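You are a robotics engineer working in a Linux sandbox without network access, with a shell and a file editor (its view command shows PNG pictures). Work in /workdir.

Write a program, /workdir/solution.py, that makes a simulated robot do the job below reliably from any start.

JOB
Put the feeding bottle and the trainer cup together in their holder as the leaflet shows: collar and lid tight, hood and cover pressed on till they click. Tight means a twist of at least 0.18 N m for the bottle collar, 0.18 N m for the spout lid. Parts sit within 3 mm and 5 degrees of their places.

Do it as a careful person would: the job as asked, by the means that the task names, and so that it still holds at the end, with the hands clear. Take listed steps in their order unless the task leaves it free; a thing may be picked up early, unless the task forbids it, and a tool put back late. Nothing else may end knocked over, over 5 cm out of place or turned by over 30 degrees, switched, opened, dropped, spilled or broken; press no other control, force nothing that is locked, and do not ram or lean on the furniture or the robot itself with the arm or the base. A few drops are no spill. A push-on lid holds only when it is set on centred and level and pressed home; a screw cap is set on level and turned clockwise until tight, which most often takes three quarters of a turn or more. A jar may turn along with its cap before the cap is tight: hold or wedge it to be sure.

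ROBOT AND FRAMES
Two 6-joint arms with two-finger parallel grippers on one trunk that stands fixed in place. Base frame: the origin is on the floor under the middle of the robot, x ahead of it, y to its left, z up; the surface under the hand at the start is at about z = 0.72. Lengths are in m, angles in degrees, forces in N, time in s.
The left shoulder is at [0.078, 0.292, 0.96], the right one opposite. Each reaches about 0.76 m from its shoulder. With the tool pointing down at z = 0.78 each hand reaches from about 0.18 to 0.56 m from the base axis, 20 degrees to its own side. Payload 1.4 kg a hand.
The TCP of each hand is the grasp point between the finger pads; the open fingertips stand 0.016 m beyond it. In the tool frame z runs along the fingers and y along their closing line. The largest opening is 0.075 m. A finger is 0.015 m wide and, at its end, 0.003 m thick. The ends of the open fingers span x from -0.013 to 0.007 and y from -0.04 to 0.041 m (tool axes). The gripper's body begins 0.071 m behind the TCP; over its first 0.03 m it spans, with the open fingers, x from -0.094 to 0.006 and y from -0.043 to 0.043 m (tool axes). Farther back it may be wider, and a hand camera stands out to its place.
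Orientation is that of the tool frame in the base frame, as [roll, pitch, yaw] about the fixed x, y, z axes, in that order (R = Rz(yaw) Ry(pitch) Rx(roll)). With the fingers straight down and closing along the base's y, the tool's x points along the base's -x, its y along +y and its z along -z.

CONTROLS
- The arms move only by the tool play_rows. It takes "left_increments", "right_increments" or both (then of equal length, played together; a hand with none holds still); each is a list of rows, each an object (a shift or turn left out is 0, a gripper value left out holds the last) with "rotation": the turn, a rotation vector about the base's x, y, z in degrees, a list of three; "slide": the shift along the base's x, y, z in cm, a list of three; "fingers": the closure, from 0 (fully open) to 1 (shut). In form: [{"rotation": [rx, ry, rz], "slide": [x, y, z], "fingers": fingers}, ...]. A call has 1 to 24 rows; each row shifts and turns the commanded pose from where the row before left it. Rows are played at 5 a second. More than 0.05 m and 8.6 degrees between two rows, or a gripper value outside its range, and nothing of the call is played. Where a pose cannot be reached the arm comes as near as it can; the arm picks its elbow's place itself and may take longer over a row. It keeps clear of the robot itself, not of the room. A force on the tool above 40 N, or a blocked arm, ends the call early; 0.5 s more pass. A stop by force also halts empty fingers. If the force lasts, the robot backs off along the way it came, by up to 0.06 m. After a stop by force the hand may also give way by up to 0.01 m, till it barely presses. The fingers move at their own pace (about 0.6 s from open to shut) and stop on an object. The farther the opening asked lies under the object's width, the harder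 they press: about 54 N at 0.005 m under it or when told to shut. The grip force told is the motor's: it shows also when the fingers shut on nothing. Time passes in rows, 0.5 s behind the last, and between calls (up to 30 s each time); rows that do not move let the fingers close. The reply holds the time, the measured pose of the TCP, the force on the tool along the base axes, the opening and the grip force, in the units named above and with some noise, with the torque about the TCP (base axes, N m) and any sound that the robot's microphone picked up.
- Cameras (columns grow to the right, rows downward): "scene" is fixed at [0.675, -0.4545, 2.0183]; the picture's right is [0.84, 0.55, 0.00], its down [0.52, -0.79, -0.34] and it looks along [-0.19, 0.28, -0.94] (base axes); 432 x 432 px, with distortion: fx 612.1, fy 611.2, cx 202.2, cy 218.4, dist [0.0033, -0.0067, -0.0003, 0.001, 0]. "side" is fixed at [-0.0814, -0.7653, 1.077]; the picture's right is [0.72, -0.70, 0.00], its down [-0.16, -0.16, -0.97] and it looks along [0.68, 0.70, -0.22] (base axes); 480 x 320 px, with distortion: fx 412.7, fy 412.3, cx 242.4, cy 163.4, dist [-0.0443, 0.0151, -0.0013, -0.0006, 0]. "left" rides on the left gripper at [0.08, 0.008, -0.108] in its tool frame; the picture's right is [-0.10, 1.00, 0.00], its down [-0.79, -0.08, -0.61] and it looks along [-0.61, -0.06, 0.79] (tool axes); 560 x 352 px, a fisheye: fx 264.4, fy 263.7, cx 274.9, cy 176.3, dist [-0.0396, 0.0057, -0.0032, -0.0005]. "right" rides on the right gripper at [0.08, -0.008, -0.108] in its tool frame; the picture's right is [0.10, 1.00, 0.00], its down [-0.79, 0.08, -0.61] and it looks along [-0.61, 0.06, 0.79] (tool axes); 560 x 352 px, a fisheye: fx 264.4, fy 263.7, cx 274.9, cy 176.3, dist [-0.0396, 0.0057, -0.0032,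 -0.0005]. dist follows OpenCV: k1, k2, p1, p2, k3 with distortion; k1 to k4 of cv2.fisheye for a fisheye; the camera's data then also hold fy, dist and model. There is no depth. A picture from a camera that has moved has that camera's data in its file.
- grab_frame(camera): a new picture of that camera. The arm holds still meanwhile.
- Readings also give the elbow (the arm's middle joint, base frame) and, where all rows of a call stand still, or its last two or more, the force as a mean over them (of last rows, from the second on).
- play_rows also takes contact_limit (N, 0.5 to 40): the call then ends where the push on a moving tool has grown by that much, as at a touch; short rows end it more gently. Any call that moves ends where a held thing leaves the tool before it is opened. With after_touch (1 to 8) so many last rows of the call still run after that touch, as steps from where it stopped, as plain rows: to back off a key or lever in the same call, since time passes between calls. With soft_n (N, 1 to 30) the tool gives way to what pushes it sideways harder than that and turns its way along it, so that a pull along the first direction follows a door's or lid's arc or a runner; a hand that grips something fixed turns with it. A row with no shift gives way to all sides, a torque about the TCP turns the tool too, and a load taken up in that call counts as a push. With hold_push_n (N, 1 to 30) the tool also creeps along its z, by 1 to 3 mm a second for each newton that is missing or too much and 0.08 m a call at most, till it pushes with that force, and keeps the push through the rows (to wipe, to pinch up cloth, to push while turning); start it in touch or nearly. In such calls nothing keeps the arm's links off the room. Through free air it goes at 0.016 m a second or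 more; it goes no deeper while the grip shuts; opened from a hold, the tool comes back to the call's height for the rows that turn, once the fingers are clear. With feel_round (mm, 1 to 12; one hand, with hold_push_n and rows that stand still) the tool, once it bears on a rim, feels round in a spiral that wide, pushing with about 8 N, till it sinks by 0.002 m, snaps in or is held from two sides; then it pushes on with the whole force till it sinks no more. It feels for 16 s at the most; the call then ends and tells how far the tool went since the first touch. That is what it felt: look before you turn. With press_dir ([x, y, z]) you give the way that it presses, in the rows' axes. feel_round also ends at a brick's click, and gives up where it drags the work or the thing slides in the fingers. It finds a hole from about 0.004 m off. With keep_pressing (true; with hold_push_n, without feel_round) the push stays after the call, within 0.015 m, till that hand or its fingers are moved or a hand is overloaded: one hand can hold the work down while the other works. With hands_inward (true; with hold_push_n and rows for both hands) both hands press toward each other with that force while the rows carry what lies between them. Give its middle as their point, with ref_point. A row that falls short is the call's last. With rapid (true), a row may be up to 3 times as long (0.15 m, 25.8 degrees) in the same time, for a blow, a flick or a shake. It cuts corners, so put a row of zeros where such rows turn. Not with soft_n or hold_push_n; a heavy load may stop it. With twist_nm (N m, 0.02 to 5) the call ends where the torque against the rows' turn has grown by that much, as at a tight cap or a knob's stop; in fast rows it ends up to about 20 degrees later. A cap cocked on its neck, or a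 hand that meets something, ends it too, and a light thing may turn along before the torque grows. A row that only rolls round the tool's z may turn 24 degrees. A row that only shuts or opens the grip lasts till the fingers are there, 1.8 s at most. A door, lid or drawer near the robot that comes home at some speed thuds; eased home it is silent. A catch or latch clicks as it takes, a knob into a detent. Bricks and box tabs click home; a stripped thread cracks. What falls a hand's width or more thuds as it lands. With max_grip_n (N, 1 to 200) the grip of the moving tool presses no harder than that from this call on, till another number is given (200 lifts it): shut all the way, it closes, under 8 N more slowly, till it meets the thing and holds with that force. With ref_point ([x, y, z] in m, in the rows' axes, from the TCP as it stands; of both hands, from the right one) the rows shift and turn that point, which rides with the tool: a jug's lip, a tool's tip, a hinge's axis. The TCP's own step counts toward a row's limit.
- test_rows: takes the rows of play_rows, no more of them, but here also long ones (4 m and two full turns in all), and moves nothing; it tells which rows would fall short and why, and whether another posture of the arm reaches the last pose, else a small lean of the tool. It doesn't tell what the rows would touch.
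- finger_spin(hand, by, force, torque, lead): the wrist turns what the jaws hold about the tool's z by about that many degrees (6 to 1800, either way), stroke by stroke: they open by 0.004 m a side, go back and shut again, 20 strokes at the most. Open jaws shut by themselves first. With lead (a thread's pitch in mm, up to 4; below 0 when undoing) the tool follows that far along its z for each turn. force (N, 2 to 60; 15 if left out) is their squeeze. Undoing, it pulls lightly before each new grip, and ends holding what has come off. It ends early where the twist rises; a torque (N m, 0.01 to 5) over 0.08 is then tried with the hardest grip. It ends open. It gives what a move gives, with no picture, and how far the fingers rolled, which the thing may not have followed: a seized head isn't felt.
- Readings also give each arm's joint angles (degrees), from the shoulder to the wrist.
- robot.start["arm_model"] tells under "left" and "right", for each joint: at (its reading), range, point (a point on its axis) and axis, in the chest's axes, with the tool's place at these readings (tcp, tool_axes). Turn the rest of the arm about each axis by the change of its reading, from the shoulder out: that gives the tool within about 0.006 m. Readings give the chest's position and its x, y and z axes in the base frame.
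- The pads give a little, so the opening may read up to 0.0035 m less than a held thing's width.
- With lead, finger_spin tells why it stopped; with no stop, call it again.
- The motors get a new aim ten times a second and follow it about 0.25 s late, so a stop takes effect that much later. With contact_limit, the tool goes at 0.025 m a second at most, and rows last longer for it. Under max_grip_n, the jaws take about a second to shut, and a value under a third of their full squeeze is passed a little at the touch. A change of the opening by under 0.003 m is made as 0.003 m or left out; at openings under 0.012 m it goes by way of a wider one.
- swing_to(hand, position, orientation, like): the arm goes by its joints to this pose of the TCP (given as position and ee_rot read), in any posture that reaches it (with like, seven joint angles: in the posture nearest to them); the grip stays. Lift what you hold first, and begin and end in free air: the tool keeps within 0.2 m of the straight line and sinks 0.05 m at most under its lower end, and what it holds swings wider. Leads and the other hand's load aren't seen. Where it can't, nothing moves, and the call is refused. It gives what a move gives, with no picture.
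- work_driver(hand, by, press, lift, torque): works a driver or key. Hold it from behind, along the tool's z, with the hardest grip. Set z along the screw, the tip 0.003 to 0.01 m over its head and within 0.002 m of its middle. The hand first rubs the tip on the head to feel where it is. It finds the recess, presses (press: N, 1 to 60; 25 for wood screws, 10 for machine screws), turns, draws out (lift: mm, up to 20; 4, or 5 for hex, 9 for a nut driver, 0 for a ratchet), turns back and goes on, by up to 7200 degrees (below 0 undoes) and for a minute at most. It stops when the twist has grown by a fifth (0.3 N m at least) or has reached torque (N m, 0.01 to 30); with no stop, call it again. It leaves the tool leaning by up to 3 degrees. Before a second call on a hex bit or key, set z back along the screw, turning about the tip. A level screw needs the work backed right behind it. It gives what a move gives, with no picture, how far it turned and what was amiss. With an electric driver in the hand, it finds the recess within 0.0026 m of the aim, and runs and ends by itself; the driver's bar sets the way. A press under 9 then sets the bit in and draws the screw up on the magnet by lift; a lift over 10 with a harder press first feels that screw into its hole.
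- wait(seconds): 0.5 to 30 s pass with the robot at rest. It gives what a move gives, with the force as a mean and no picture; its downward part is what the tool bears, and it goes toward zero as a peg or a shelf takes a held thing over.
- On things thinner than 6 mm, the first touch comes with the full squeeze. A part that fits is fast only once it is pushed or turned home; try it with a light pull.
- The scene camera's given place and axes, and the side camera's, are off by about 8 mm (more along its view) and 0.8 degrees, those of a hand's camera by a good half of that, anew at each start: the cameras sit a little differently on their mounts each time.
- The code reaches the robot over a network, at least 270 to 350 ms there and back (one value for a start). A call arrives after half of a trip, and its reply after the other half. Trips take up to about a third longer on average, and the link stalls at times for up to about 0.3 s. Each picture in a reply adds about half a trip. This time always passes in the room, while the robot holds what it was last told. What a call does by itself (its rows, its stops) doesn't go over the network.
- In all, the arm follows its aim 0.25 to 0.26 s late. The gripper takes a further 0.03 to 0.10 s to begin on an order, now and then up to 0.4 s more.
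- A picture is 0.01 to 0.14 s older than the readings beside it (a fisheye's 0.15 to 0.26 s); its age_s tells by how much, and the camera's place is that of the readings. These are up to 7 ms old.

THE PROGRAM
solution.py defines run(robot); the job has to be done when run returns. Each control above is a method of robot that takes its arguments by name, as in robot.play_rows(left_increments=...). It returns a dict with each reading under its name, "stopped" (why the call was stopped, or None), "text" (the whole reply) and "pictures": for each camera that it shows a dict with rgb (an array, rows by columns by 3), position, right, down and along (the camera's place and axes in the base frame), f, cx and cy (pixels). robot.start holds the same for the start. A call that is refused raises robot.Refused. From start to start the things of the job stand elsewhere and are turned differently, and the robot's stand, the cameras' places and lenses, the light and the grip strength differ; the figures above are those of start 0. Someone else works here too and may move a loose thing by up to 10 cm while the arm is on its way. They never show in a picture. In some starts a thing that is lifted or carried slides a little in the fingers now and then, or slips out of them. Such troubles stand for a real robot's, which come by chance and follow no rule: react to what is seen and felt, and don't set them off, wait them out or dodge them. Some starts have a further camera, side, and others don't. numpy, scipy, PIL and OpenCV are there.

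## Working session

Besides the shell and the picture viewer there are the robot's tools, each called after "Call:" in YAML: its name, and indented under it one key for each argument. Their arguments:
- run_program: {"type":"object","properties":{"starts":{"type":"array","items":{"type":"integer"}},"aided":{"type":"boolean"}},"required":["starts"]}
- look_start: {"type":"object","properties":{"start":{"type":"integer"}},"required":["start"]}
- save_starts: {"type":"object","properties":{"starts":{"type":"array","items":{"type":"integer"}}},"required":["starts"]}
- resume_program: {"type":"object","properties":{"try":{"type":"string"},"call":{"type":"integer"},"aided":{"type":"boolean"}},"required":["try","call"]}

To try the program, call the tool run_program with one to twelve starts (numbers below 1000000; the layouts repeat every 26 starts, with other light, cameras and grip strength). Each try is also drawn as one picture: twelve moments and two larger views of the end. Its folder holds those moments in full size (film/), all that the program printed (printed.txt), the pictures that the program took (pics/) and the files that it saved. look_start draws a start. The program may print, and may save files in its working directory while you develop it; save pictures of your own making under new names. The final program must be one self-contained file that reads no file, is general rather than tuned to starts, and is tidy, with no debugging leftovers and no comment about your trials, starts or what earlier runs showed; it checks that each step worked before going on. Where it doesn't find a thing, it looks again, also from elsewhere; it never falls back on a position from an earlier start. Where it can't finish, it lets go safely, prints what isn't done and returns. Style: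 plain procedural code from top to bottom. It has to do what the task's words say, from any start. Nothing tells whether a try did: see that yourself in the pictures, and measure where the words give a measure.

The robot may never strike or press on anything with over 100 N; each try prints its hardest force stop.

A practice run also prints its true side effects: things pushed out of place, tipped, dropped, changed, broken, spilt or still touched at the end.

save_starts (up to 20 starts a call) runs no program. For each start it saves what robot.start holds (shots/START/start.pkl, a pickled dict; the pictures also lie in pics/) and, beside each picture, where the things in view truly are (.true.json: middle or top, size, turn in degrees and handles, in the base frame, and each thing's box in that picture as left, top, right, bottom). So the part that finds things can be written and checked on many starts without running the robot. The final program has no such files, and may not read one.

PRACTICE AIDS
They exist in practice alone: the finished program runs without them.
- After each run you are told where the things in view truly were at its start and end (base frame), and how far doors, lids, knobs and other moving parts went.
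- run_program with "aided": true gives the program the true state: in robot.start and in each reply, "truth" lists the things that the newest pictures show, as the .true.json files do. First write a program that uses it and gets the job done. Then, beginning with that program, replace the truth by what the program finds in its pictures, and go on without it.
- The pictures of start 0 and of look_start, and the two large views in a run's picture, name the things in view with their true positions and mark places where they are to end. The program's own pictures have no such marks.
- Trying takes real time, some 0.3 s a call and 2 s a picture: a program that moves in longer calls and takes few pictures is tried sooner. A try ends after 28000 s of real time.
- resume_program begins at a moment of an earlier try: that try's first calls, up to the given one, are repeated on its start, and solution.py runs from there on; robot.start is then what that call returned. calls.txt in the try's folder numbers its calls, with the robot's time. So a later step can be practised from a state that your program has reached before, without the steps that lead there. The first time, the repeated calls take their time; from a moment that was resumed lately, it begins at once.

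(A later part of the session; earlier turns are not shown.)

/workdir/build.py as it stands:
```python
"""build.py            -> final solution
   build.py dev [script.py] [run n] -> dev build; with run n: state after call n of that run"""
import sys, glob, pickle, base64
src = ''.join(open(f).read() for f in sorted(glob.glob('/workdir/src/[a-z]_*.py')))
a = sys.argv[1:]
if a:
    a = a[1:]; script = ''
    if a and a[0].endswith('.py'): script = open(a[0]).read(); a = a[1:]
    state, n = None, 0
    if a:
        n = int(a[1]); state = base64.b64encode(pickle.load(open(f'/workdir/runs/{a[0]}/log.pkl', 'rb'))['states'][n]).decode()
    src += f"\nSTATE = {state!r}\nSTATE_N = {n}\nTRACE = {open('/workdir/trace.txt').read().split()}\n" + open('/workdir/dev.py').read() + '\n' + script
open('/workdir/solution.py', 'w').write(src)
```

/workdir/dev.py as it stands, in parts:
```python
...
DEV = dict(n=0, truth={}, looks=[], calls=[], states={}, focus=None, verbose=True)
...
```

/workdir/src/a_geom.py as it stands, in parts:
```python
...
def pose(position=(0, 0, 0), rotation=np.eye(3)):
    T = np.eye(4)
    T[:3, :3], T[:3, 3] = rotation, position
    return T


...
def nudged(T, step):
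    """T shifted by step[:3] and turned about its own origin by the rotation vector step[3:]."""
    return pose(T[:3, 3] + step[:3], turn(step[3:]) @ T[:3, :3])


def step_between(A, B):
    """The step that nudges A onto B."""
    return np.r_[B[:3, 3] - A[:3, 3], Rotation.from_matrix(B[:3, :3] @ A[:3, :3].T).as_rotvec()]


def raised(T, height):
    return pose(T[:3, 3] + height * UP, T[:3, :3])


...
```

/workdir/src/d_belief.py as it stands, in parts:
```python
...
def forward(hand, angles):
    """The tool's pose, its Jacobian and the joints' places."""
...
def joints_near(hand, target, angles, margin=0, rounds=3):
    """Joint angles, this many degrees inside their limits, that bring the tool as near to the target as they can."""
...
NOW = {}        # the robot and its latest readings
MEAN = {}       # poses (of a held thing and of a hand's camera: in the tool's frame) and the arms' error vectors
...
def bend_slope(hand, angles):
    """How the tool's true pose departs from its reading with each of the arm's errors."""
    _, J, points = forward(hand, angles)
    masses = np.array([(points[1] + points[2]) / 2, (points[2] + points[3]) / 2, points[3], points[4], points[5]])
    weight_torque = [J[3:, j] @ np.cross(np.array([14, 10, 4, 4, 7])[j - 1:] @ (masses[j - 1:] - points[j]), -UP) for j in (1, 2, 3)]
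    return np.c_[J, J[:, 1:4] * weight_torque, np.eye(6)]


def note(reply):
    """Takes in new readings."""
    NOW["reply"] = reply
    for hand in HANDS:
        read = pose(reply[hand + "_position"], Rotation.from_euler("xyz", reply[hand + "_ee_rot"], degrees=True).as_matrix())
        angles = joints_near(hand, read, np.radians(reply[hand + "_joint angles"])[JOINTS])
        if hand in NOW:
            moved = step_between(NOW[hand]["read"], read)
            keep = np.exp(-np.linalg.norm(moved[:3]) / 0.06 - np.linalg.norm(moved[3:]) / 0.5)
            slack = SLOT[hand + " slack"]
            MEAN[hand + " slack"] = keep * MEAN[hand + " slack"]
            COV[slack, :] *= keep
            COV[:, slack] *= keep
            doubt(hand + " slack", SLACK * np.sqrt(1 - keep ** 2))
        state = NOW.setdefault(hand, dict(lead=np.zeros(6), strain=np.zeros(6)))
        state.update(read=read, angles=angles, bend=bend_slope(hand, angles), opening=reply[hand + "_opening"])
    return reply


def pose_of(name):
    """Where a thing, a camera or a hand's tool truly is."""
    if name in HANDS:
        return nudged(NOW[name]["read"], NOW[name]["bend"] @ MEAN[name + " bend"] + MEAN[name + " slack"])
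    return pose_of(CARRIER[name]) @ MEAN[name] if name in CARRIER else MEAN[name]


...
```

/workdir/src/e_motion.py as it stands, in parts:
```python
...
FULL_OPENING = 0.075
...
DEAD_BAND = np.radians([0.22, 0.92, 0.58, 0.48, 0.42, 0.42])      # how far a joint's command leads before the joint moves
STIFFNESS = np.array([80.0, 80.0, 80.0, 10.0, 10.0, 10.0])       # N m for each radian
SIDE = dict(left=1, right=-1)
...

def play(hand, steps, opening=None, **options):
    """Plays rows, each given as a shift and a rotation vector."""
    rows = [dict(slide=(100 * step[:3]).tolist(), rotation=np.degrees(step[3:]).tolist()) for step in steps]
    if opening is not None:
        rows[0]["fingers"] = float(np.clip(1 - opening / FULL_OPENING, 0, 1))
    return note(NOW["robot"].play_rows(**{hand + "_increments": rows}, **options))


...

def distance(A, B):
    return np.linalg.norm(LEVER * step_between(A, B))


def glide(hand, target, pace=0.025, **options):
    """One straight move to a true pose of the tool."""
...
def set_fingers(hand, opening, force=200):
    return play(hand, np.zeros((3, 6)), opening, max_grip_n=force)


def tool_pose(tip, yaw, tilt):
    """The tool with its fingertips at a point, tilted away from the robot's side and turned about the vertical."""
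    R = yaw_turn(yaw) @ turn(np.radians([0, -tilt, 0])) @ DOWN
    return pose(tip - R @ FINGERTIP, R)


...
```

Call:
resume_program:
  try: "013_start26"
  call: 278
  aided: true

```text
start 26: the program ran to its end; ended at 442 s after 22 calls; force stops 0; side effects: fb collar is still touched; picture: runs/014_start26/film.png
truly, at the start (base frame, m): feeding bottle middle [0.534, 0.118, 0.789], turned -90.0 degrees; vent tube middle [0.554, 0.0, 0.77], turned -90.0 degrees; bottle teat middle [0.432, 0.115, 0.746], turned -90.0 degrees; trainer cup middle [0.538, -0.165, 0.77], turned -90.0 degrees; handle ring middle [0.522, -0.258, 0.759], turned 0.0 degrees; bottle collar middle [0.432, 0.198, 0.737], turned -90.0 degrees; bottle hood middle [0.534, 0.202, 0.747], turned -90.0 degrees; spout lid middle [0.432, -0.178, 0.749], turned -90.0 degrees; spout cover middle [0.414, -0.265, 0.742], turned -90.0 degrees; twin holder middle [0.452, -0.03, 0.736], turned -90.0 degrees; drying tray middle [0.482, -0.03, 0.752], turned -90.0 degrees; leaflet middle [0.72, -0.25, 0.853], turned -89.0 degrees; screwdriver middle [0.58, -0.519, 0.731], turned 84.0 degrees
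truly, at the end (base frame, m): feeding bottle middle [0.452, 0.023, 0.794], turned 45.0 degrees; bottle teat middle [0.452, 0.023, 0.881], turned 29.0 degrees; trainer cup middle [0.538, -0.165, 0.77], turned -90.0 degrees; handle ring middle [0.522, -0.258, 0.759], turned 0.0 degrees; bottle collar middle [0.452, 0.023, 0.858], turned 153.0 degrees; bottle hood middle [0.534, 0.202, 0.747], turned -90.0 degrees; spout lid middle [0.432, -0.178, 0.749], turned -90.0 degrees; spout cover middle [0.414, -0.265, 0.742], turned -90.0 degrees; twin holder middle [0.451, -0.03, 0.736], turned -91.0 degrees; drying tray middle [0.482, -0.03, 0.752], turned -90.0 degrees; microfibre cloth middle [0.765, 0.12, 0.726], its own corners [[0.659, 0.159, 0.723], [0.681, 0.022, 0.732], [0.786, 0.189, 0.728], [0.846, 0.219, 0.724]], 62% lying open; screwdriver middle [0.58, -0.519, 0.731], turned 84.0 degrees; leaflet middle [0.72, -0.25, 0.853], turned -89.0 degrees; screwdriver middle [0.618, 0.401, 0.733], turned 42.0 degrees
 yaw lag 0.906055298501812
  #290 t430 l 5x cmd[ 1.8 -0.7 -5.8] rot[ -2.3   2.5 -12.2] mv[2.8 0.3 0.1] F[-3.1  2.8 15.9] Tz0.27 op46.8 g52   
         collar [452.  23. 858.] yaw -158.0 tilt 1 | bottle [452.  23. 794.] yaw 88.0 tilt 1 | holder [451. -30. 736.] yaw -90.0 tilt 0 | rel 114.0
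      push 20 T [0.07, -0.37, 0.27] yaw lag 0.17768769148686658
  #292 t433 l 5x cmd[-12.3   9.1 -15.8] rot[ -1.1   5.2 -11.3] mv[-1.1 -0.5 -1.1] F[-4.1  0.9 20.7] Tz0.30 op46.8 g52   
         collar [452.  23. 858.] yaw -169.0 tilt 0 | bottle [451.  23. 794.] yaw 79.0 tilt 0 | holder [451. -30. 736.] yaw -90.0 tilt 0 | rel 112.0
      push 26 T [-0.03, -0.5, 0.3] yaw lag 0.8261534859130109
  #294 t436 l 5x cmd[ 5.6 -2.7  2. ] rot[ -4.1   1.1 -11.9] mv[1.3 0.7 0.3] F[-1.6  0.5 23.1] Tz0.34 op46.8 g52   
         collar [452.  23. 858.] yaw 178.0 tilt 0 | bottle [452.  23. 794.] yaw 68.0 tilt 0 | holder [451. -30. 736.] yaw -90.0 tilt 0 | rel 110.0
      push 26 T [-0.05, -0.41, 0.34] yaw lag 0.13690649376798092
  #296 t438 l 5x cmd[ 6.2 -3.9  2. ] rot[ -3.7   0.8 -11.6] mv[ 0.4 -1.4  0.3] F[-2.1  0.9 22.3] Tz0.31 op46.8 g52   
         collar [452.  23. 858.] yaw 166.0 tilt 0 | bottle [452.  23. 794.] yaw 57.0 tilt 0 | holder [451. -30. 736.] yaw -91.0 tilt 0 | rel 109.0
      push 26 T [-0.07, -0.39, 0.31] yaw lag -0.08118103113652353
  #298 t440 l 5x cmd[ 7. -4.  2.] rot[ -3.6   0.5 -11.6] mv[1.1 0.1 0.3] F[-2.   1.3 20.3] Tz0.37 op46.8 g52   
         collar [452.  23. 858.] yaw 154.0 tilt 0 | bottle [452.  23. 794.] yaw 46.0 tilt 0 | holder [451. -30. 736.] yaw -91.0 tilt 0 | rel 108.0
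      push 26 T [-0.01, -0.37, 0.37] yaw lag -0.2230349924109447
Traceback (most recent call last):
  File "solution.py", line 1151, in run
    script()
    ~~~~~~^^
  File "solution.py", line 1180, in script
    follow(hand, [pose_of(hand)]*3)
    ~~~~~~^^^^^^^^^^^^^^^^^^^^^^^^^
  File "solution.py", line 769, in follow
    reply = play(hand, steps, **options)
  File "solution.py", line 747, in play
    return note(NOW["robot"].play_rows(**{hand + "_increments": rows}, **options))
                ~~~~~~~~~~~~~~~~~~~~~~^^^^^^^^^^^^^^^^^^^^^^^^^^^^^^^^^^^^^^^^^^^
  File "solution.py", line 1080, in call
    r = getattr(s.robot, name)(**k)
Refused: row 1 steps farther than a row can; nothing moved
```

```bash
cd /workdir; cat runs/014_start26/printed.txt | cut -c1-190 | head -24
```

```text
  #279 t416 l 3x cmd[0. 0. 0.] rot[0. 0. 0.] mv[-0.2 -0.2  0. ] F[ 0.5 -0.6  1.1] Tz0.00 op46.8 g52 {'max_grip_n': 200}  
  #280 t418 l 5x cmd[-14.4   8.9 -22.7] rot[  1.3   4.8 -12. ] mv[-0.4  0.5 -1.6] F[ 4.6 -3.3  6.8] Tz0.03 op46.8 g53   
         collar [450.  22. 859.] yaw -98.0 tilt 0 | bottle [450.  22. 794.] yaw 116.0 tilt 0 | holder [451. -30. 736.] yaw -90.0 tilt 0 | rel 146.0
      push 8 T [0.07, 0.03, 0.03] yaw lag 0.7738175574118351
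  #282 t421 l 5x cmd[-0.5  1.3 -0. ] rot[ -1.1   0.9 -12.6] mv[-0.1  0.9 -0.4] F[ 1.8 -2.5  6.4] Tz0.12 op46.8 g52   
         collar [449.  22. 859.] yaw -111.0 tilt 0 | bottle [450.  22. 794.] yaw 115.0 tilt 0 | holder [451. -30. 736.] yaw -90.0 tilt 0 | rel 134.0
      push 8 T [0.09, 0.03, 0.12] yaw lag -0.06627470159997984
  #284 t423 l 5x cmd[-14.    9.9 -19.8] rot[  0.5   5.2 -11.7] mv[ 0.4  0.8 -1.1] F[ 0.6 -1.9 11.2] Tz0.10 op46.8 g52   
         collar [450.  22. 858.] yaw -123.0 tilt 0 | bottle [450.  22. 794.] yaw 114.0 tilt 0 | holder [451. -30. 736.] yaw -90.0 tilt 0 | rel 123.0
      push 14 T [0.08, -0.09, 0.1] yaw lag -0.16556380955825745
  #286 t426 l 5x cmd[0.2 0.9 0.8] rot[ -1.9   1.2 -11.6] mv[ 0.8  0.8 -0.1] F[ 1.7 -2.   9.8] Tz0.17 op46.8 g52   
         collar [451.  22. 858.] yaw -134.0 tilt 0 | bottle [450.  22. 794.] yaw 108.0 tilt 0 | holder [451. -30. 736.] yaw -90.0 tilt 0 | rel 118.0
      push 14 T [0.08, -0.15, 0.17] yaw lag 0.44691920454988576
  #288 t428 l 5x cmd[-14.7  10.8 -17.4] rot[  0.1   5.7 -11.7] mv[-1.3  1.6 -1.4] F[-0.9  0.1 16.4] Tz0.27 op46.8 g52   
         collar [450.  23. 858.] yaw -146.0 tilt 0 | bottle [450.  23. 794.] yaw 99.0 tilt 0 | holder [451. -30. 736.] yaw -90.0 tilt 0 | rel 115.0
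      push 20 T [0.09, -0.24, 0.27] yaw lag 0.906055298501812
  #290 t430 l 5x cmd[ 1.8 -0.7 -5.8] rot[ -2.3   2.5 -12.2] mv[2.8 0.3 0.1] F[-3.1  2.8 15.9] Tz0.27 op46.8 g52   
         collar [452.  23. 858.] yaw -158.0 tilt 1 | bottle [452.  23. 794.] yaw 88.0 tilt 1 | holder [451. -30. 736.] yaw -90.0 tilt 0 | rel 114.0
      push 20 T [0.07, -0.37, 0.27] yaw lag 0.17768769148686658
  #292 t433 l 5x cmd[-12.3   9.1 -15.8] rot[ -1.1   5.2 -11.3] mv[-1.1 -0.5 -1.1] F[-4.1  0.9 20.7] Tz0.30 op46.8 g52   
         collar [452.  23. 858.] yaw -169.0 tilt 0 | bottle [451.  23. 794.] yaw 79.0 tilt 0 | holder [451. -30. 736.] yaw -90.0 tilt 0 | rel 112.0
      push 26 T [-0.03, -0.5, 0.3] yaw lag 0.8261534859130109
  #294 t436 l 5x cmd[ 5.6 -2.7  2. ] rot[ -4.1   1.1 -11.9] mv[1.3 0.7 0.3] F[-1.6  0.5 23.1] Tz0.34 op46.8 g52   
         collar [452.  23. 858.] yaw 178.0 tilt 0 | bottle [452.  23. 794.] yaw 68.0 tilt 0 | holder [451. -30. 736.] yaw -90.0 tilt 0 | rel 110.0
```

```bash
cd /workdir; cat sysid.py; cat sysid2.py
```

```text
from devlib import *
def ik(h, T, q):
    for _ in range(6):
        F, J, _ = forward(h, q); q = q + np.linalg.solve(J, step_between(F, T))
    return q
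def rd(r, h): return pose(r[h+'_position'], Rotation.from_euler('xyz', r[h+'_ee_rot'], degrees=True).as_matrix())
def series(L, h):
    dev_restore(L['states'][max(L['states'])])
    C = rd(L['start'], h); out = []
    for c in L['calls']:
        rows = c['args'].get(h+'_increments')
        if not rows: continue
        for q in rows: C = nudged(C, np.r_[np.array(q.get('slide',[0,0,0]))/100, np.radians(q.get('rotation',[0,0,0]))])
        r = c['reply']; qj = np.radians(r[h+'_joint angles'])[JOINTS]
        qm = ik(h, rd(r, h), qj); qc = ik(h, C, qj); J = forward(h, qm)[1]
        out.append(dict(n=c['n'], qj=qj, qm=qm, qc=qc, tau=J.T@np.r_[r[h+'_wrist_force'], r[h+'_torque']], rows=len(rows), J=J, txt='reach' in r['text'], C=C))
    return {k: np.array([o[k] for o in out]) for k in out[0]}
def plot(curves, out='tmp/a.png', W=1700, Hh=170):
    im = np.full((Hh*len(curves), W, 3), 255, np.uint8)
    for i, cs in enumerate(curves):
        lo, hi = min(np.percentile(c,1) for c in cs), max(np.percentile(c,99) for c in cs)
        for c, col in zip(cs, [(0,0,255),(255,0,0),(0,150,0)]):
            pts = np.c_[np.arange(len(c))*(W-60)/len(c)+55, i*Hh+Hh-8-(c-lo)/(hi-lo+1e-9)*(Hh-16)].astype(np.int32)
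            cv2.polylines(im, [pts], False, col, 1, cv2.LINE_AA)
            for p in pts: cv2.circle(im, tuple(p.tolist()), 2, col, -1)
        cv2.putText(im, f'{hi:.2f}', (0,i*Hh+14), 0, .45, (0,0,0)); cv2.putText(im, f'{lo:.2f}', (0,i*Hh+Hh-4), 0, .45, (0,0,0)); im[i*Hh] = 0
    cv2.imwrite(out, im)
if __name__ == '__main__':
    L = load_run(sys.argv[1]); S = series(L, sys.argv[2]); print(S['txt'].sum())
    e = np.degrees(S['qc']-S['qm']); dq = np.degrees(np.diff(S['qm'], axis=0, prepend=S['qm'][:1]))
    print(np.degrees(S['qj']-S['qm']).mean(0), np.degrees(S['qj']-S['qm']).std(0))
    for j in range(6):
        A = np.c_[np.radians(e[2:,j]), np.ones(len(e)-2)]; k = np.linalg.lstsq(A, S['tau'][2:,j], rcond=None)[0]
        print(j, 'k', k, 'res', (A@k-S['tau'][2:,j]).std().round(2), 'e+', e[dq[:,j]>.15,j].mean().round(2), e[dq[:,j]>.15,j].std().round(2), 'e-', e[dq[:,j]<-.15,j].mean().round(2), e[dq[:,j]<-.15,j].std().round(2))
    plot([[e[2:120,j], np.clip(dq[2:120,j],-1,1)] for j in range(6)])
from sysid import *
D=[series(load_run(r),h) for r in ('009_start0','009_start7') for h in HANDS]
pickle.dump(D,open('tmp/D.pkl','wb'))
def sim(S,j,d,g,soft=0):
    qc,qm=np.degrees(S['qc'][:,j]),np.degrees(S['qm'][:,j]); e=0; err=[]
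    for i in range(1,len(qc)):
        dc,dm=qc[i]-qc[i-1],qm[i]-qm[i-1]
        free=e+dc*(1-soft); en=np.clip(free,-d,d); pred=dc-(en-e)
        err.append(dm-pred); e=np.clip(en-(1-g)*(dm-pred),-1.5*d,1.5*d)
    return np.array(err)
small=[np.r_[np.abs(np.diff(S['qc'],axis=0)).max(1)<.2] for S in D]
for j in range(6):
    best=min((np.concatenate([sim(S,j,d,g,so)[m] for S,m in zip(D,small)]).std(),d,g,so) for d in np.arange(.1,1.2,.04) for g in (.1,.3,.5,.8,1) for so in (0,.1,.2))
    print(j,np.round(best,2),'no model',np.concatenate([sim(S,j,0,1)[m] for S,m in zip(D,small)]).std().round(2),'gain1',np.concatenate([sim(S,j,best[1],1)[m] for S,m in zip(D,small)]).std().round(2))
    if j==0: P=[]
    P.append(best[1:])
for name,par in (('model',P),('none',[(0,1,0)]*6)):
  for S,m in zip(D,small):
    E=np.radians([sim(S,j,*par[j]) for j in range(6)]).T; X=np.einsum('nij,nj->ni',S['J'][1:],E)[:,:3]*1000
    rows=S['rows'][1:]; tiny=np.abs(np.diff(S['qc'],axis=0)).max(1)<.025
    print(name,X[m].std(0),'tiny',X[tiny].std(0),'6rows',X[(rows>=6)&m].std(0))
```

```bash
cd /workdir; cat > x4.py <<'EOF'
def script():
    DEV['verbose'] = False
    hand = 'left'
    C = NOW[hand]['read'].copy()
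    def go(Ts):
        nonlocal C
        steps = []
        for T in Ts:
            steps.append(step_between(C, T)); C = T
        return play(hand, steps)
    def ik(T): return joints_near(hand, T, NOW[hand]['angles'], rounds=12)
    goal = tool_pose(np.array([0.44, 0.08, 0.93]), -25, 22)
    s = step_between(C, goal); C0 = C
    go([nudged(C0, k*s/10) for k in range(1, 11)])
    rng = np.random.default_rng(1)
    out = {}
    for variant in [(0,), (1.0, 1.0, -1.0, -1.0, 0), (1.25, 1.25, -1.25, -1.25, 0), (1.5, -1.5, 1.2, -1.2, .9, -.9, 0), (2, -2, 2, -2, 1.6, -1.6, 1.2, -1.2, .8, -.8, 0), (1.5, -1.5, 0)]:
        errs = []
        for k in range(14):
            T = nudged(goal, np.r_[rng.normal(0, .002, 3), rng.normal(0, .005, 3)])
            q = ik(T)
            go([forward(hand, q + a*DEAD_BAND)[0] for a in variant])
            errs.append(np.r_[step_between(T, NOW[hand]['read'])[:3]*1000, np.degrees(q - NOW[hand]['angles'])])
        errs = np.array(errs)[1:]
        np.set_printoptions(precision=2)
        print(variant, '\n  mean', errs.mean(0), '\n  std ', errs.std(0))
    # staircases
    q0 = ik(goal)
    for j in range(6):
        rec = []
        go([forward(hand, q0 - np.radians(2)*np.eye(6)[j])[0]]*2)
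        for a in list(np.arange(-1.5, 1.6, .25)) + list(np.arange(1.25, -1.6, -.25)):
            q = q0 + np.radians(a)*np.eye(6)[j]
            go([forward(hand, q)[0]])
            rec.append(np.degrees(q - NOW[hand]['angles'])[j])
        print(j, np.array(rec))
EOF
python3 build.py dev x4.py
```

```text
(no output)
```

Call:
run_program:
  starts: [0,7]

```text
start 0: the program ran to its end; ended at 325 s after 241 calls; force stops 0; side effects: none; picture: runs/015_start0/film.png
truly, at the start (base frame, m): feeding bottle middle [0.534, 0.118, 0.789], turned -90.0 degrees; vent tube middle [0.554, 0.0, 0.77], turned -90.0 degrees; bottle teat middle [0.432, 0.115, 0.746], turned -90.0 degrees; trainer cup middle [0.538, -0.165, 0.77], turned -90.0 degrees; handle ring middle [0.522, -0.258, 0.759], turned 0.0 degrees; bottle collar middle [0.432, 0.198, 0.737], turned -90.0 degrees; bottle hood middle [0.534, 0.202, 0.747], turned -90.0 degrees; spout lid middle [0.432, -0.178, 0.749], turned -90.0 degrees; spout cover middle [0.414, -0.265, 0.742], turned -90.0 degrees; twin holder middle [0.452, -0.03, 0.736], turned -90.0 degrees; drying tray middle [0.482, -0.03, 0.752], turned -90.0 degrees; screwdriver middle [0.618, 0.401, 0.733], turned 42.0 degrees; leaflet middle [0.72, -0.25, 0.853], turned -89.0 degrees
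truly, at the end (base frame, m): feeding bottle middle [0.534, 0.118, 0.789], turned -90.0 degrees; vent tube middle [0.554, 0.0, 0.77], turned -90.0 degrees; bottle teat middle [0.432, 0.115, 0.746], turned -90.0 degrees; trainer cup middle [0.538, -0.165, 0.77], turned -90.0 degrees; handle ring middle [0.522, -0.258, 0.759], turned 0.0 degrees; bottle collar middle [0.432, 0.198, 0.737], turned -90.0 degrees; bottle hood middle [0.534, 0.202, 0.747], turned -90.0 degrees; spout lid middle [0.432, -0.178, 0.749], turned -90.0 degrees; spout cover middle [0.414, -0.265, 0.742], turned -90.0 degrees; twin holder middle [0.452, -0.03, 0.736], turned -90.0 degrees; drying tray middle [0.482, -0.03, 0.752], turned -90.0 degrees; microfibre cloth middle [0.765, 0.12, 0.726], its own corners [[0.659, 0.159, 0.723], [0.681, 0.022, 0.732], [0.786, 0.189, 0.728], [0.846, 0.219, 0.724]], 62% lying open; screwdriver middle [0.618, 0.401, 0.733], turned 42.0 degrees; leaflet middle [0.72, -0.25, 0.853], turned -89.0 degrees
(0,) 
  mean [-0.08 -0.35 -0.78  0.   -0.22  0.18 -0.15  0.1  -0.06] 
  std  [1.27 1.23 2.85 0.22 0.49 0.45 0.25 0.25 0.16]
(1.0, 1.0, -1.0, -1.0, 0) 
  mean [-0.16  0.57 -0.29  0.04  0.01 -0.06 -0.03 -0.02  0.06] 
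  std  [1.1  1.05 1.59 0.15 0.21 0.31 0.2  0.14 0.13]
(1.25, 1.25, -1.25, -1.25, 0) 
  mean [ 0.02 -0.53  0.07 -0.04  0.   -0.    0.07  0.08  0.09] 
  std  [0.75 0.93 0.82 0.11 0.19 0.26 0.21 0.15 0.11]
(1.5, -1.5, 1.2, -1.2, 0.9, -0.9, 0) 
  mean [ 0.51 -0.47  0.02 -0.04 -0.15  0.21 -0.06 -0.02  0.09] 
  std  [1.   0.88 0.71 0.13 0.2  0.31 0.21 0.09 0.14]
(2, -2, 2, -2, 1.6, -1.6, 1.2, -1.2, 0.8, -0.8, 0) 
  mean [ 1.22  0.46  0.08  0.11 -0.16  0.24 -0.04 -0.01  0.15] 
  std  [1.11 1.14 1.1  0.13 0.15 0.29 0.18 0.11 0.13]
(1.5, -1.5, 0) 
  mean [ 1.25  0.46  0.07  0.14 -0.11  0.16  0.04  0.07  0.18] 
  std  [1.29 1.37 1.05 0.16 0.26 0.43 0.26 0.11 0.12]
0 [ 0.24  0.31  0.28  0.27  0.43  0.45  0.34  0.44  0.47  0.53  0.47  0.42  0.56  0.36  0.24  0.07 -0.14 -0.19 -0.28 -0.13 -0.17 -0.15 -0.14 -0.11 -0.12]
1 [-0.67 -0.32 -0.07  0.17  0.4   0.49  0.68  0.7   0.29  0.58  0.64  0.9   0.57  0.34  0.18 -0.15 -0.41 -0.57 -0.82 -1.07 -1.3  -1.13 -0.81 -0.54 -0.9 ]
2 [ 0.09  0.15  0.45  0.28  0.37  0.5   0.71  0.67  0.65  0.86  0.7   0.77  0.79  0.49  0.32  0.06  0.05 -0.19 -0.11 -0.22  0.04 -0.11 -0.11 -0.45 -0.21]
3 [ 0.05  0.08  0.34 -0.06  0.17  0.01  0.27  0.52 -0.06  0.2   0.26 -0.1   0.14 -0.1   0.04 -0.36 -0.46 -0.48 -0.71 -0.88 -0.48 -0.47 -0.71 -0.78 -0.28]
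4 [-0.02  0.22  0.5   0.42  0.69  0.47  0.54  0.46  0.61  0.57  0.81  0.65  0.51  0.25 -0.01 -0.15 -0.2  -0.32 -0.57 -0.21 -0.45 -0.71 -0.33 -0.58 -0.48]
5 [ 0.17  0.28  0.54  0.73  0.35  0.59  0.84  0.53  0.72  0.39  0.66  0.34  0.56  0.31  0.13 -0.13 -0.12 -0.37 -0.38 -0.43 -0.68 -0.2  -0.45 -0.7  -0.25]

start 7: the program ran to its end; ended at 340 s after 241 calls; force stops 0; side effects: none; picture: runs/015_start7/film.png
truly, at the start (base frame, m): feeding bottle middle [0.584, 0.168, 0.789], turned -90.0 degrees; vent tube middle [0.604, 0.05, 0.77], turned -90.0 degrees; bottle teat middle [0.482, 0.165, 0.746], turned -90.0 degrees; trainer cup middle [0.588, -0.115, 0.77], turned -90.0 degrees; handle ring middle [0.572, -0.208, 0.759], turned 0.0 degrees; bottle collar middle [0.482, 0.248, 0.737], turned -90.0 degrees; bottle hood middle [0.584, 0.252, 0.747], turned -90.0 degrees; spout lid middle [0.482, -0.128, 0.749], turned -90.0 degrees; spout cover middle [0.464, -0.215, 0.742], turned -90.0 degrees; twin holder middle [0.502, 0.02, 0.736], turned -90.0 degrees; drying tray middle [0.532, 0.02, 0.752], turned -90.0 degrees; screwdriver middle [0.63, -0.469, 0.731], turned 84.0 degrees; screwdriver middle [0.668, 0.451, 0.733], turned 42.0 degrees; cabinet top panel middle [0.284, -0.815, 0.74], turned -94.0 degrees
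truly, at the end (base frame, m): feeding bottle middle [0.584, 0.168, 0.789], turned -90.0 degrees; vent tube middle [0.604, 0.05, 0.77], turned -90.0 degrees; bottle teat middle [0.482, 0.165, 0.746], turned -90.0 degrees; trainer cup middle [0.588, -0.115, 0.77], turned -90.0 degrees; handle ring middle [0.572, -0.208, 0.759], turned 0.0 degrees; bottle collar middle [0.482, 0.248, 0.737], turned -90.0 degrees; bottle hood middle [0.584, 0.252, 0.747], turned -90.0 degrees; spout lid middle [0.482, -0.128, 0.749], turned -90.0 degrees; spout cover middle [0.464, -0.215, 0.742], turned -90.0 degrees; twin holder middle [0.502, 0.02, 0.736], turned -90.0 degrees; drying tray middle [0.532, 0.02, 0.752], turned -90.0 degrees; screwdriver middle [0.63, -0.469, 0.731], turned 84.0 degrees; leaflet middle [0.764, -0.188, 0.853], turned -89.0 degrees; microfibre cloth middle [0.815, 0.17, 0.726], its own corners [[0.709, 0.209, 0.723], [0.731, 0.072, 0.732], [0.836, 0.239, 0.728], [0.896, 0.269, 0.724]], 62% lying open; cabinet top panel middle [0.284, -0.815, 0.74], turned -94.0 degrees
(0,) 
  mean [-0.66 -0.09 -2.22  0.   -0.28 -0.02 -0.09  0.12 -0.1 ] 
  std  [1.06 1.13 3.2  0.15 0.56 0.46 0.35 0.19 0.23]
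(1.0, 1.0, -1.0, -1.0, 0) 
  mean [-0.04 -0.25 -0.98 -0.07 -0.1  -0.06  0.09 -0.09  0.07] 
  std  [0.61 0.67 1.47 0.1  0.19 0.19 0.15 0.13 0.1 ]
(1.25, 1.25, -1.25, -1.25, 0) 
  mean [ 0.08 -0.12 -0.69 -0.05 -0.07 -0.06  0.1  -0.07  0.11] 
  std  [0.63 0.77 1.35 0.11 0.25 0.22 0.15 0.13 0.12]
(1.5, -1.5, 1.2, -1.2, 0.9, -0.9, 0) 
  mean [-0.21 -0.03 -0.56 -0.05 -0.04 -0.05  0.02 -0.07  0.02] 
  std  [0.73 0.65 0.95 0.08 0.13 0.18 0.13 0.09 0.1 ]
(2, -2, 2, -2, 1.6, -1.6, 1.2, -1.2, 0.8, -0.8, 0) 
  mean [ 0.3   0.29 -0.1   0.03 -0.05  0.06 -0.03 -0.04  0.11] 
  std  [0.46 0.57 0.73 0.07 0.19 0.23 0.14 0.11 0.07]
(1.5, -1.5, 0) 
  mean [ 0.59 -0.3   0.65  0.    0.05  0.04  0.12  0.02  0.12] 
  std  [0.66 0.69 1.42 0.09 0.18 0.19 0.2  0.09 0.1 ]
0 [ 0.11  0.23  0.26  0.19  0.17  0.2   0.29  0.27  0.32  0.31  0.31  0.33  0.28  0.14  0.06 -0.12 -0.13 -0.14 -0.13 -0.22 -0.21 -0.25 -0.21 -0.2  -0.11]
1 [-0.44 -0.09  0.05  0.4   0.53  0.65  0.66  0.7   0.74  0.79  0.89  0.88  0.46  0.21 -0.02 -0.29 -0.51 -0.64 -0.89 -1.11 -0.62 -0.86 -0.92 -1.02 -1.06]
2 [-0.62 -0.35 -0.07  0.22  0.46  0.45  0.62  0.45  0.34  0.48  0.41  0.31  0.32  0.14 -0.15 -0.17  0.07 -0.11 -0.28 -0.37 -0.48 -0.24 -0.33 -0.72 -0.48]
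3 [-0.08  0.15  0.36  0.61  0.49  0.73  0.47  0.45  0.75  0.37  0.69  0.29  0.52  0.31  0.14 -0.21 -0.48 -0.49 -0.5  -0.76 -0.79 -0.32 -0.58 -0.45 -0.65]
4 [-0.1   0.26  0.41  0.34  0.3   0.56  0.51  0.32  0.29  0.54  0.71  0.57  0.56  0.31  0.27 -0.09 -0.11 -0.38 -0.41 -0.67 -0.93 -0.34 -0.62 -0.86 -0.19]
5 [ 0.12  0.19  0.41  0.66  0.33  0.58  0.27  0.52  0.27  0.52  0.77  0.5   0.73  0.48  0.23  0.02 -0.23 -0.27 -0.52 -0.78 -0.73 -0.34 -0.59 -0.84 -0.35]
```

```bash
cd /workdir; cat runs/015_start0/printed.txt runs/015_start7/printed.txt | cut -c1-220
```

```text
(0,) 
  mean [-0.08 -0.35 -0.78  0.   -0.22  0.18 -0.15  0.1  -0.06] 
  std  [1.27 1.23 2.85 0.22 0.49 0.45 0.25 0.25 0.16]
(1.0, 1.0, -1.0, -1.0, 0) 
  mean [-0.16  0.57 -0.29  0.04  0.01 -0.06 -0.03 -0.02  0.06] 
  std  [1.1  1.05 1.59 0.15 0.21 0.31 0.2  0.14 0.13]
(1.25, 1.25, -1.25, -1.25, 0) 
  mean [ 0.02 -0.53  0.07 -0.04  0.   -0.    0.07  0.08  0.09] 
  std  [0.75 0.93 0.82 0.11 0.19 0.26 0.21 0.15 0.11]
(1.5, -1.5, 1.2, -1.2, 0.9, -0.9, 0) 
  mean [ 0.51 -0.47  0.02 -0.04 -0.15  0.21 -0.06 -0.02  0.09] 
  std  [1.   0.88 0.71 0.13 0.2  0.31 0.21 0.09 0.14]
(2, -2, 2, -2, 1.6, -1.6, 1.2, -1.2, 0.8, -0.8, 0) 
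  mean [ 1.22  0.46  0.08  0.11 -0.16  0.24 -0.04 -0.01  0.15] 
  std  [1.11 1.14 1.1  0.13 0.15 0.29 0.18 0.11 0.13]
(1.5, -1.5, 0) 
  mean [ 1.25  0.46  0.07  0.14 -0.11  0.16  0.04  0.07  0.18] 
  std  [1.29 1.37 1.05 0.16 0.26 0.43 0.26 0.11 0.12]
0 [ 0.24  0.31  0.28  0.27  0.43  0.45  0.34  0.44  0.47  0.53  0.47  0.42  0.56  0.36  0.24  0.07 -0.14 -0.19 -0.28 -0.13 -0.17 -0.15 -0.14 -0.11 -0.12]
1 [-0.67 -0.32 -0.07  0.17  0.4   0.49  0.68  0.7   0.29  0.58  0.64  0.9   0.57  0.34  0.18 -0.15 -0.41 -0.57 -0.82 -1.07 -1.3  -1.13 -0.81 -0.54 -0.9 ]
2 [ 0.09  0.15  0.45  0.28  0.37  0.5   0.71  0.67  0.65  0.86  0.7   0.77  0.79  0.49  0.32  0.06  0.05 -0.19 -0.11 -0.22  0.04 -0.11 -0.11 -0.45 -0.21]
3 [ 0.05  0.08  0.34 -0.06  0.17  0.01  0.27  0.52 -0.06  0.2   0.26 -0.1   0.14 -0.1   0.04 -0.36 -0.46 -0.48 -0.71 -0.88 -0.48 -0.47 -0.71 -0.78 -0.28]
4 [-0.02  0.22  0.5   0.42  0.69  0.47  0.54  0.46  0.61  0.57  0.81  0.65  0.51  0.25 -0.01 -0.15 -0.2  -0.32 -0.57 -0.21 -0.45 -0.71 -0.33 -0.58 -0.48]
5 [ 0.17  0.28  0.54  0.73  0.35  0.59  0.84  0.53  0.72  0.39  0.66  0.34  0.56  0.31  0.13 -0.13 -0.12 -0.37 -0.38 -0.43 -0.68 -0.2  -0.45 -0.7  -0.25]
(0,) 
  mean [-0.66 -0.09 -2.22  0.   -0.28 -0.02 -0.09  0.12 -0.1 ] 
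  std  [1.06 1.13 3.2  0.15 0.56 0.46 0.35 0.19 0.23]
(1.0, 1.0, -1.0, -1.0, 0) 
  mean [-0.04 -0.25 -0.98 -0.07 -0.1  -0.06  0.09 -0.09  0.07] 
  std  [0.61 0.67 1.47 0.1  0.19 0.19 0.15 0.13 0.1 ]
(1.25, 1.25, -1.25, -1.25, 0) 
  mean [ 0.08 -0.12 -0.69 -0.05 -0.07 -0.06  0.1  -0.07  0.11] 
  std  [0.63 0.77 1.35 0.11 0.25 0.22 0.15 0.13 0.12]
(1.5, -1.5, 1.2, -1.2, 0.9, -0.9, 0) 
  mean [-0.21 -0.03 -0.56 -0.05 -0.04 -0.05  0.02 -0.07  0.02] 
  std  [0.73 0.65 0.95 0.08 0.13 0.18 0.13 0.09 0.1 ]
(2, -2, 2, -2, 1.6, -1.6, 1.2, -1.2, 0.8, -0.8, 0) 
  mean [ 0.3   0.29 -0.1   0.03 -0.05  0.06 -0.03 -0.04  0.11] 
  std  [0.46 0.57 0.73 0.07 0.19 0.23 0.14 0.11 0.07]
(1.5, -1.5, 0) 
  mean [ 0.59 -0.3   0.65  0.    0.05  0.04  0.12  0.02  0.12] 
  std  [0.66 0.69 1.42 0.09 0.18 0.19 0.2  0.09 0.1 ]
0 [ 0.11  0.23  0.26  0.19  0.17  0.2   0.29  0.27  0.32  0.31  0.31  0.33  0.28  0.14  0.06 -0.12 -0.13 -0.14 -0.13 -0.22 -0.21 -0.25 -0.21 -0.2  -0.11]
1 [-0.44 -0.09  0.05  0.4   0.53  0.65  0.66  0.7   0.74  0.79  0.89  0.88  0.46  0.21 -0.02 -0.29 -0.51 -0.64 -0.89 -1.11 -0.62 -0.86 -0.92 -1.02 -1.06]
2 [-0.62 -0.35 -0.07  0.22  0.46  0.45  0.62  0.45  0.34  0.48  0.41  0.31  0.32  0.14 -0.15 -0.17  0.07 -0.11 -0.28 -0.37 -0.48 -0.24 -0.33 -0.72 -0.48]
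3 [-0.08  0.15  0.36  0.61  0.49  0.73  0.47  0.45  0.75  0.37  0.69  0.29  0.52  0.31  0.14 -0.21 -0.48 -0.49 -0.5  -0.76 -0.79 -0.32 -0.58 -0.45 -0.65]
4 [-0.1   0.26  0.41  0.34  0.3   0.56  0.51  0.32  0.29  0.54  0.71  0.57  0.56  0.31  0.27 -0.09 -0.11 -0.38 -0.41 -0.67 -0.93 -0.34 -0.62 -0.86 -0.19]
5 [ 0.12  0.19  0.41  0.66  0.33  0.58  0.27  0.52  0.27  0.52  0.77  0.5   0.73  0.48  0.23  0.02 -0.23 -0.27 -0.52 -0.78 -0.73 -0.34 -0.59 -0.84 -0.35]
```

```bash
cd /workdir; python3 - <<'EOF'
import re
p='src/e_motion.py'; s=open(p).read()
a=s.index('def play('); b=s.index('def distance(')
new='''def play(hand, commands, opening=None, **options):
    """Plays a row for each commanded pose."""
    state, rows = NOW[hand], []
    for before, after in zip([state["command"]] + commands, commands):
        step = step_between(before, after)
        rows.append(dict(slide=(100 * step[:3]).tolist(), rotation=np.degrees(step[3:]).tolist()))
    if opening is not None:
        rows[0]["fingers"] = float(np.clip(1 - opening / FULL_OPENING, 0, 1))
    reply = note(NOW["robot"].play_rows(**{hand + "_increments": rows}, **options))
    state["command"] = state["read"] if reply["stopped"] else commands[-1]
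    return reply


def reading_for(hand, T, angles):
    """What the tool reads when it is truly at T, in about this posture."""
    return nudged(T, -bend_slope(hand, angles) @ MEAN[hand + " bend"] - MEAN[hand + " slack"])


def lead_of(hand):
    """How far each joint's command is ahead of the joint."""
    return joints_near(hand, NOW[hand]["command"], NOW[hand]["angles"], rounds=6) - NOW[hand]["angles"]


def follow(hand, path, push=0.0, shake=None, **options):
    """Leads the tool through true poses, a row each. Each joint's command runs ahead by what its friction takes
    (or swings by the shake, in dead bands), and by what its softness takes for a downward push (N)."""
    angles, lead, commands = NOW[hand]["angles"], np.clip(lead_of(hand), -DEAD_BAND, DEAD_BAND), []
    for row, (T, force) in enumerate(zip(path, np.broadcast_to(push, len(path)))):
        goal = joints_near(hand, reading_for(hand, T, joints_near(hand, reading_for(hand, T, angles), angles)), angles)
        lead = np.clip(lead + 4 * (goal - angles), -DEAD_BAND, DEAD_BAND) if shake is None else shake[row] * DEAD_BAND
        angles = goal
        commands.append(forward(hand, goal + lead - force * forward(hand, goal)[1][2] / STIFFNESS)[0])
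    return play(hand, commands, **options)


'''
s=s[:a]+new+s[b:]
s=s.replace("return play(hand, np.zeros((3, 6)), opening, max_grip_n=force)","return play(hand, [NOW[hand][\"command\"]] * 3, opening, max_grip_n=force)")
open(p,'w').write(s)
p='src/d_belief.py'; s=open(p).read()
s=s.replace("state = NOW.setdefault(hand, dict(lead=np.zeros(6), strain=np.zeros(6)))","state = NOW.setdefault(hand, dict(command=read))")
open(p,'w').write(s)
EOF
cat > x4.py <<'EOF'
def script():
    DEV['verbose'] = False
    np.set_printoptions(precision=2)
    rng = np.random.default_rng(1)
    S1 = np.array([1,1,1,1,1,1.]); S2 = np.array([1,1,-1,1,-1,1.]); S3 = np.array([1,1,-1,-1,1,1.])
    o = lambda seq, S: [a*S for a in seq]
    variants = dict(lead=None, stat=o((1.25,1.25,-1.25,-1.25,0), S1), dec=o((1.5,-1.5,1.2,-1.2,.9,-.9,0), S1),
       dec2=o((1.5,-1.5,1.2,-1.2,.9,-.9,0), S2), dec3=o((1.5,-1.5,1.2,-1.2,.9,-.9,0), S3),
       long=o([(-1)**k*a for k, a in enumerate(np.linspace(1.9, .7, 13))] + [0], S1),
       long2=o([(-1)**k*a for k, a in enumerate(np.linspace(1.9, .7, 13))] + [0], S2),
       slow=o([(-1)**(k//2)*a for k, a in enumerate(np.linspace(1.4, .6, 14))] + [0], S1))
    res = {k: [] for k in variants}
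    for hand, tip, yaw in (('left', (0.46, 0.1, 0.93), -25), ('right', (0.46, -0.15, 0.88), 20)):
        goal = tool_pose(np.array(tip), yaw, 22)
        glide(hand, raised(goal, .05)); glide(hand, goal)
        for name, v in variants.items():
            errs = []
            for k in range(12):
                T = nudged(goal, np.r_[rng.normal(0, .001, 2), [-.003, .003][k % 2], rng.normal(0, .003, 3)])
                here = pose_of(hand)
                if v is None: follow(hand, [nudged(here, s*step_between(here, T)) for s in (.33, .67, 1)])
                else: follow(hand, [T]*len(v), shake=v)
                e = step_between(T, pose_of(hand)); errs.append(np.r_[e[:3]*1000, np.degrees(e[3:])])
            res[name].append(np.array(errs)[1:])
        glide(hand, tool_pose(np.array([0.29, 0.42 * SIDE[hand], 0.96]), 0, 10))
    for name, (a, b) in res.items():
        print(name, 'rms', np.sqrt((np.r_[a, b]**2).mean(0))[:3], 'std', np.sqrt((a.var(0) + b.var(0))/2))
EOF
python3 build.py dev x4.py
```

```text
(no output)
```

Call:
run_program:
  starts: [0,7,4]
  aided: true

```text
start 0: the program ran to its end; ended at 523 s after 198 calls; force stops 0; side effects: none; picture: runs/016_start0/film.png
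truly, at the start (base frame, m): feeding bottle middle [0.534, 0.118, 0.789], turned -90.0 degrees; vent tube middle [0.554, 0.0, 0.77], turned -90.0 degrees; bottle teat middle [0.432, 0.115, 0.746], turned -90.0 degrees; trainer cup middle [0.538, -0.165, 0.77], turned -90.0 degrees; handle ring middle [0.522, -0.258, 0.759], turned 0.0 degrees; bottle collar middle [0.432, 0.198, 0.737], turned -90.0 degrees; bottle hood middle [0.534, 0.202, 0.747], turned -90.0 degrees; spout lid middle [0.432, -0.178, 0.749], turned -90.0 degrees; spout cover middle [0.414, -0.265, 0.742], turned -90.0 degrees; twin holder middle [0.452, -0.03, 0.736], turned -90.0 degrees; drying tray middle [0.482, -0.03, 0.752], turned -90.0 degrees; screwdriver middle [0.618, 0.401, 0.733], turned 42.0 degrees; leaflet middle [0.72, -0.25, 0.853], turned -89.0 degrees
truly, at the end (base frame, m): feeding bottle middle [0.534, 0.118, 0.789], turned -90.0 degrees; vent tube middle [0.554, 0.0, 0.77], turned -90.0 degrees; bottle teat middle [0.432, 0.115, 0.746], turned -90.0 degrees; trainer cup middle [0.538, -0.165, 0.77], turned -90.0 degrees; handle ring middle [0.522, -0.258, 0.759], turned 0.0 degrees; bottle collar middle [0.432, 0.198, 0.737], turned -90.0 degrees; bottle hood middle [0.534, 0.202, 0.747], turned -90.0 degrees; spout lid middle [0.432, -0.178, 0.749], turned -90.0 degrees; spout cover middle [0.414, -0.265, 0.742], turned -90.0 degrees; screwdriver middle [0.58, -0.519, 0.731], turned 84.0 degrees; right teal door handle screw middle [0.501, 0.688, 0.78], turned to 0.0 degrees (shut 0.0, open 720.0); screwdriver middle [0.618, 0.401, 0.733], turned 42.0 degrees; loose right pink cabinet door middle [0.592, 0.677, 0.855], turned 132.0 degrees
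truly, parts that move: right teal door handle screw turns from 0 (shut) to 720 (open) degrees: 0 at the start, 0 to 0 on the way, 0 at the end
lead rms [0.98 0.85 1.91] std [0.8  0.6  1.79 0.12 0.2  0.15]
stat rms [1.21 0.95 1.21] std [1.   0.79 1.12 0.11 0.23 0.11]
dec rms [0.85 0.99 1.14] std [0.74 0.89 0.8  0.09 0.13 0.1 ]
dec2 rms [1.04 0.87 1.74] std [0.77 0.68 1.38 0.12 0.23 0.11]
dec3 rms [1.39 1.03 2.22] std [0.91 0.61 1.3  0.12 0.22 0.13]
long rms [1.66 1.1  2.02] std [1.04 0.52 1.13 0.07 0.18 0.1 ]
long2 rms [1.1  0.8  1.49] std [0.4  0.44 0.55 0.09 0.11 0.15]
slow rms [1.26 1.35 1.32] std [0.64 0.67 0.8  0.11 0.15 0.12]

start 7: the program ran to its end; ended at 537 s after 198 calls; force stops 0; side effects: none; picture: runs/016_start7/film.png
truly, at the start (base frame, m): feeding bottle middle [0.584, 0.168, 0.789], turned -90.0 degrees; vent tube middle [0.604, 0.05, 0.77], turned -90.0 degrees; bottle teat middle [0.482, 0.165, 0.746], turned -90.0 degrees; trainer cup middle [0.588, -0.115, 0.77], turned -90.0 degrees; handle ring middle [0.572, -0.208, 0.759], turned 0.0 degrees; bottle collar middle [0.482, 0.248, 0.737], turned -90.0 degrees; bottle hood middle [0.584, 0.252, 0.747], turned -90.0 degrees; spout lid middle [0.482, -0.128, 0.749], turned -90.0 degrees; spout cover middle [0.464, -0.215, 0.742], turned -90.0 degrees; twin holder middle [0.502, 0.02, 0.736], turned -90.0 degrees; drying tray middle [0.532, 0.02, 0.752], turned -90.0 degrees; screwdriver middle [0.63, -0.469, 0.731], turned 84.0 degrees; screwdriver middle [0.668, 0.451, 0.733], turned 42.0 degrees; cabinet top panel middle [0.284, -0.815, 0.74], turned -94.0 degrees
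truly, at the end (base frame, m): feeding bottle middle [0.584, 0.168, 0.789], turned -90.0 degrees; vent tube middle [0.604, 0.05, 0.77], turned -90.0 degrees; bottle teat middle [0.482, 0.165, 0.746], turned -90.0 degrees; trainer cup middle [0.588, -0.115, 0.77], turned -90.0 degrees; handle ring middle [0.572, -0.208, 0.759], turned 0.0 degrees; bottle collar middle [0.482, 0.248, 0.737], turned -90.0 degrees; bottle hood middle [0.584, 0.252, 0.747], turned -90.0 degrees; spout lid middle [0.482, -0.128, 0.749], turned -90.0 degrees; spout cover middle [0.464, -0.215, 0.742], turned -90.0 degrees; right pink door handle screw middle [0.491, 0.683, 0.884], turned to 0.0 degrees (shut 0.0, open 720.0); screwdriver middle [0.63, -0.469, 0.731], turned 84.0 degrees; screwdriver middle [0.668, 0.451, 0.733], turned 42.0 degrees
truly, parts that move: right pink door handle screw turns from 0 (shut) to 720 (open) degrees: 0 at the start, 0 to 0 on the way, 0 at the end
lead rms [0.71 0.57 1.32] std [0.47 0.49 1.01 0.13 0.19 0.1 ]
stat rms [0.92 0.86 1.26] std [0.88 0.65 1.02 0.14 0.2  0.09]
dec rms [0.65 0.83 0.99] std [0.61 0.56 0.83 0.08 0.15 0.07]
dec2 rms [1.1  0.94 1.83] std [0.78 0.52 1.18 0.1  0.2  0.12]
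dec3 rms [1.4  1.04 2.16] std [0.82 0.62 1.3  0.12 0.19 0.11]
long rms [1.44 0.85 1.48] std [0.68 0.45 0.81 0.11 0.14 0.08]
long2 rms [0.96 0.63 1.23] std [0.56 0.41 0.71 0.09 0.18 0.1 ]
slow rms [1.09 1.14 1.26] std [0.49 0.48 0.82 0.1  0.13 0.08]

start 4: the program ran to its end; ended at 525 s after 198 calls; force stops 0; side effects: none; picture: runs/016_start4/film.png
truly, at the start (base frame, m): feeding bottle middle [0.534, 0.118, 0.789], turned -90.0 degrees; vent tube middle [0.554, 0.0, 0.77], turned -90.0 degrees; bottle teat middle [0.432, 0.115, 0.746], turned -90.0 degrees; trainer cup middle [0.538, -0.165, 0.77], turned -90.0 degrees; handle ring middle [0.522, -0.258, 0.759], turned 0.0 degrees; bottle collar middle [0.432, 0.198, 0.737], turned -90.0 degrees; bottle hood middle [0.534, 0.202, 0.747], turned -90.0 degrees; spout lid middle [0.432, -0.178, 0.749], turned -90.0 degrees; spout cover middle [0.414, -0.265, 0.742], turned -90.0 degrees; twin holder middle [0.452, -0.03, 0.736], turned -90.0 degrees; drying tray middle [0.482, -0.03, 0.752], turned -90.0 degrees; left teal door pivot pin middle [0.554, 0.497, 0.733], slid to -0.0 (shut 0.0, open 0.008); leaflet middle [0.72, -0.236, 0.853], turned -90.0 degrees; loose right pink cabinet door middle [0.592, 0.677, 0.855], turned 132.0 degrees; screwdriver middle [0.618, 0.401, 0.733], turned 42.0 degrees; screwdriver middle [0.58, -0.519, 0.731], turned 84.0 degrees
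truly, at the end (base frame, m): feeding bottle middle [0.534, 0.118, 0.789], turned -90.0 degrees; vent tube middle [0.554, 0.0, 0.77], turned -90.0 degrees; bottle teat middle [0.432, 0.115, 0.746], turned -90.0 degrees; trainer cup middle [0.538, -0.165, 0.77], turned -90.0 degrees; handle ring middle [0.522, -0.258, 0.759], turned 0.0 degrees; bottle collar middle [0.432, 0.198, 0.737], turned -90.0 degrees; bottle hood middle [0.534, 0.202, 0.747], turned -90.0 degrees; spout lid middle [0.432, -0.178, 0.749], turned -90.0 degrees; spout cover middle [0.414, -0.265, 0.742], turned -90.0 degrees; screwdriver middle [0.58, -0.519, 0.731], turned 84.0 degrees; left teal door pivot pin middle [0.554, 0.497, 0.733], slid to -0.0 (shut 0.0, open 0.008); screwdriver middle [0.618, 0.401, 0.733], turned 42.0 degrees; loose right pink cabinet door middle [0.592, 0.677, 0.855], turned 132.0 degrees
truly, parts that move: left teal door pivot pin slides from 0 (shut) to 8 (open) mm: -0 at the start, -0 to -0 on the way, -0 at the end
lead rms [0.79 0.75 1.88] std [0.73 0.72 1.73 0.18 0.27 0.11]
stat rms [0.86 1.18 1.24] std [0.84 0.93 1.2  0.16 0.2  0.11]
dec rms [1.05 0.95 1.37] std [1.02 0.77 1.1  0.1  0.16 0.1 ]
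dec2 rms [0.84 0.69 1.58] std [0.79 0.65 1.24 0.09 0.18 0.11]
dec3 rms [1.02 0.56 1.49] std [0.83 0.53 1.09 0.12 0.19 0.1 ]
long rms [0.99 0.77 1.31] std [0.77 0.67 1.01 0.12 0.19 0.09]
long2 rms [0.95 0.59 1.47] std [0.62 0.44 0.83 0.12 0.14 0.1 ]
slow rms [1.13 0.76 1.32] std [0.6  0.45 0.93 0.13 0.12 0.09]
```

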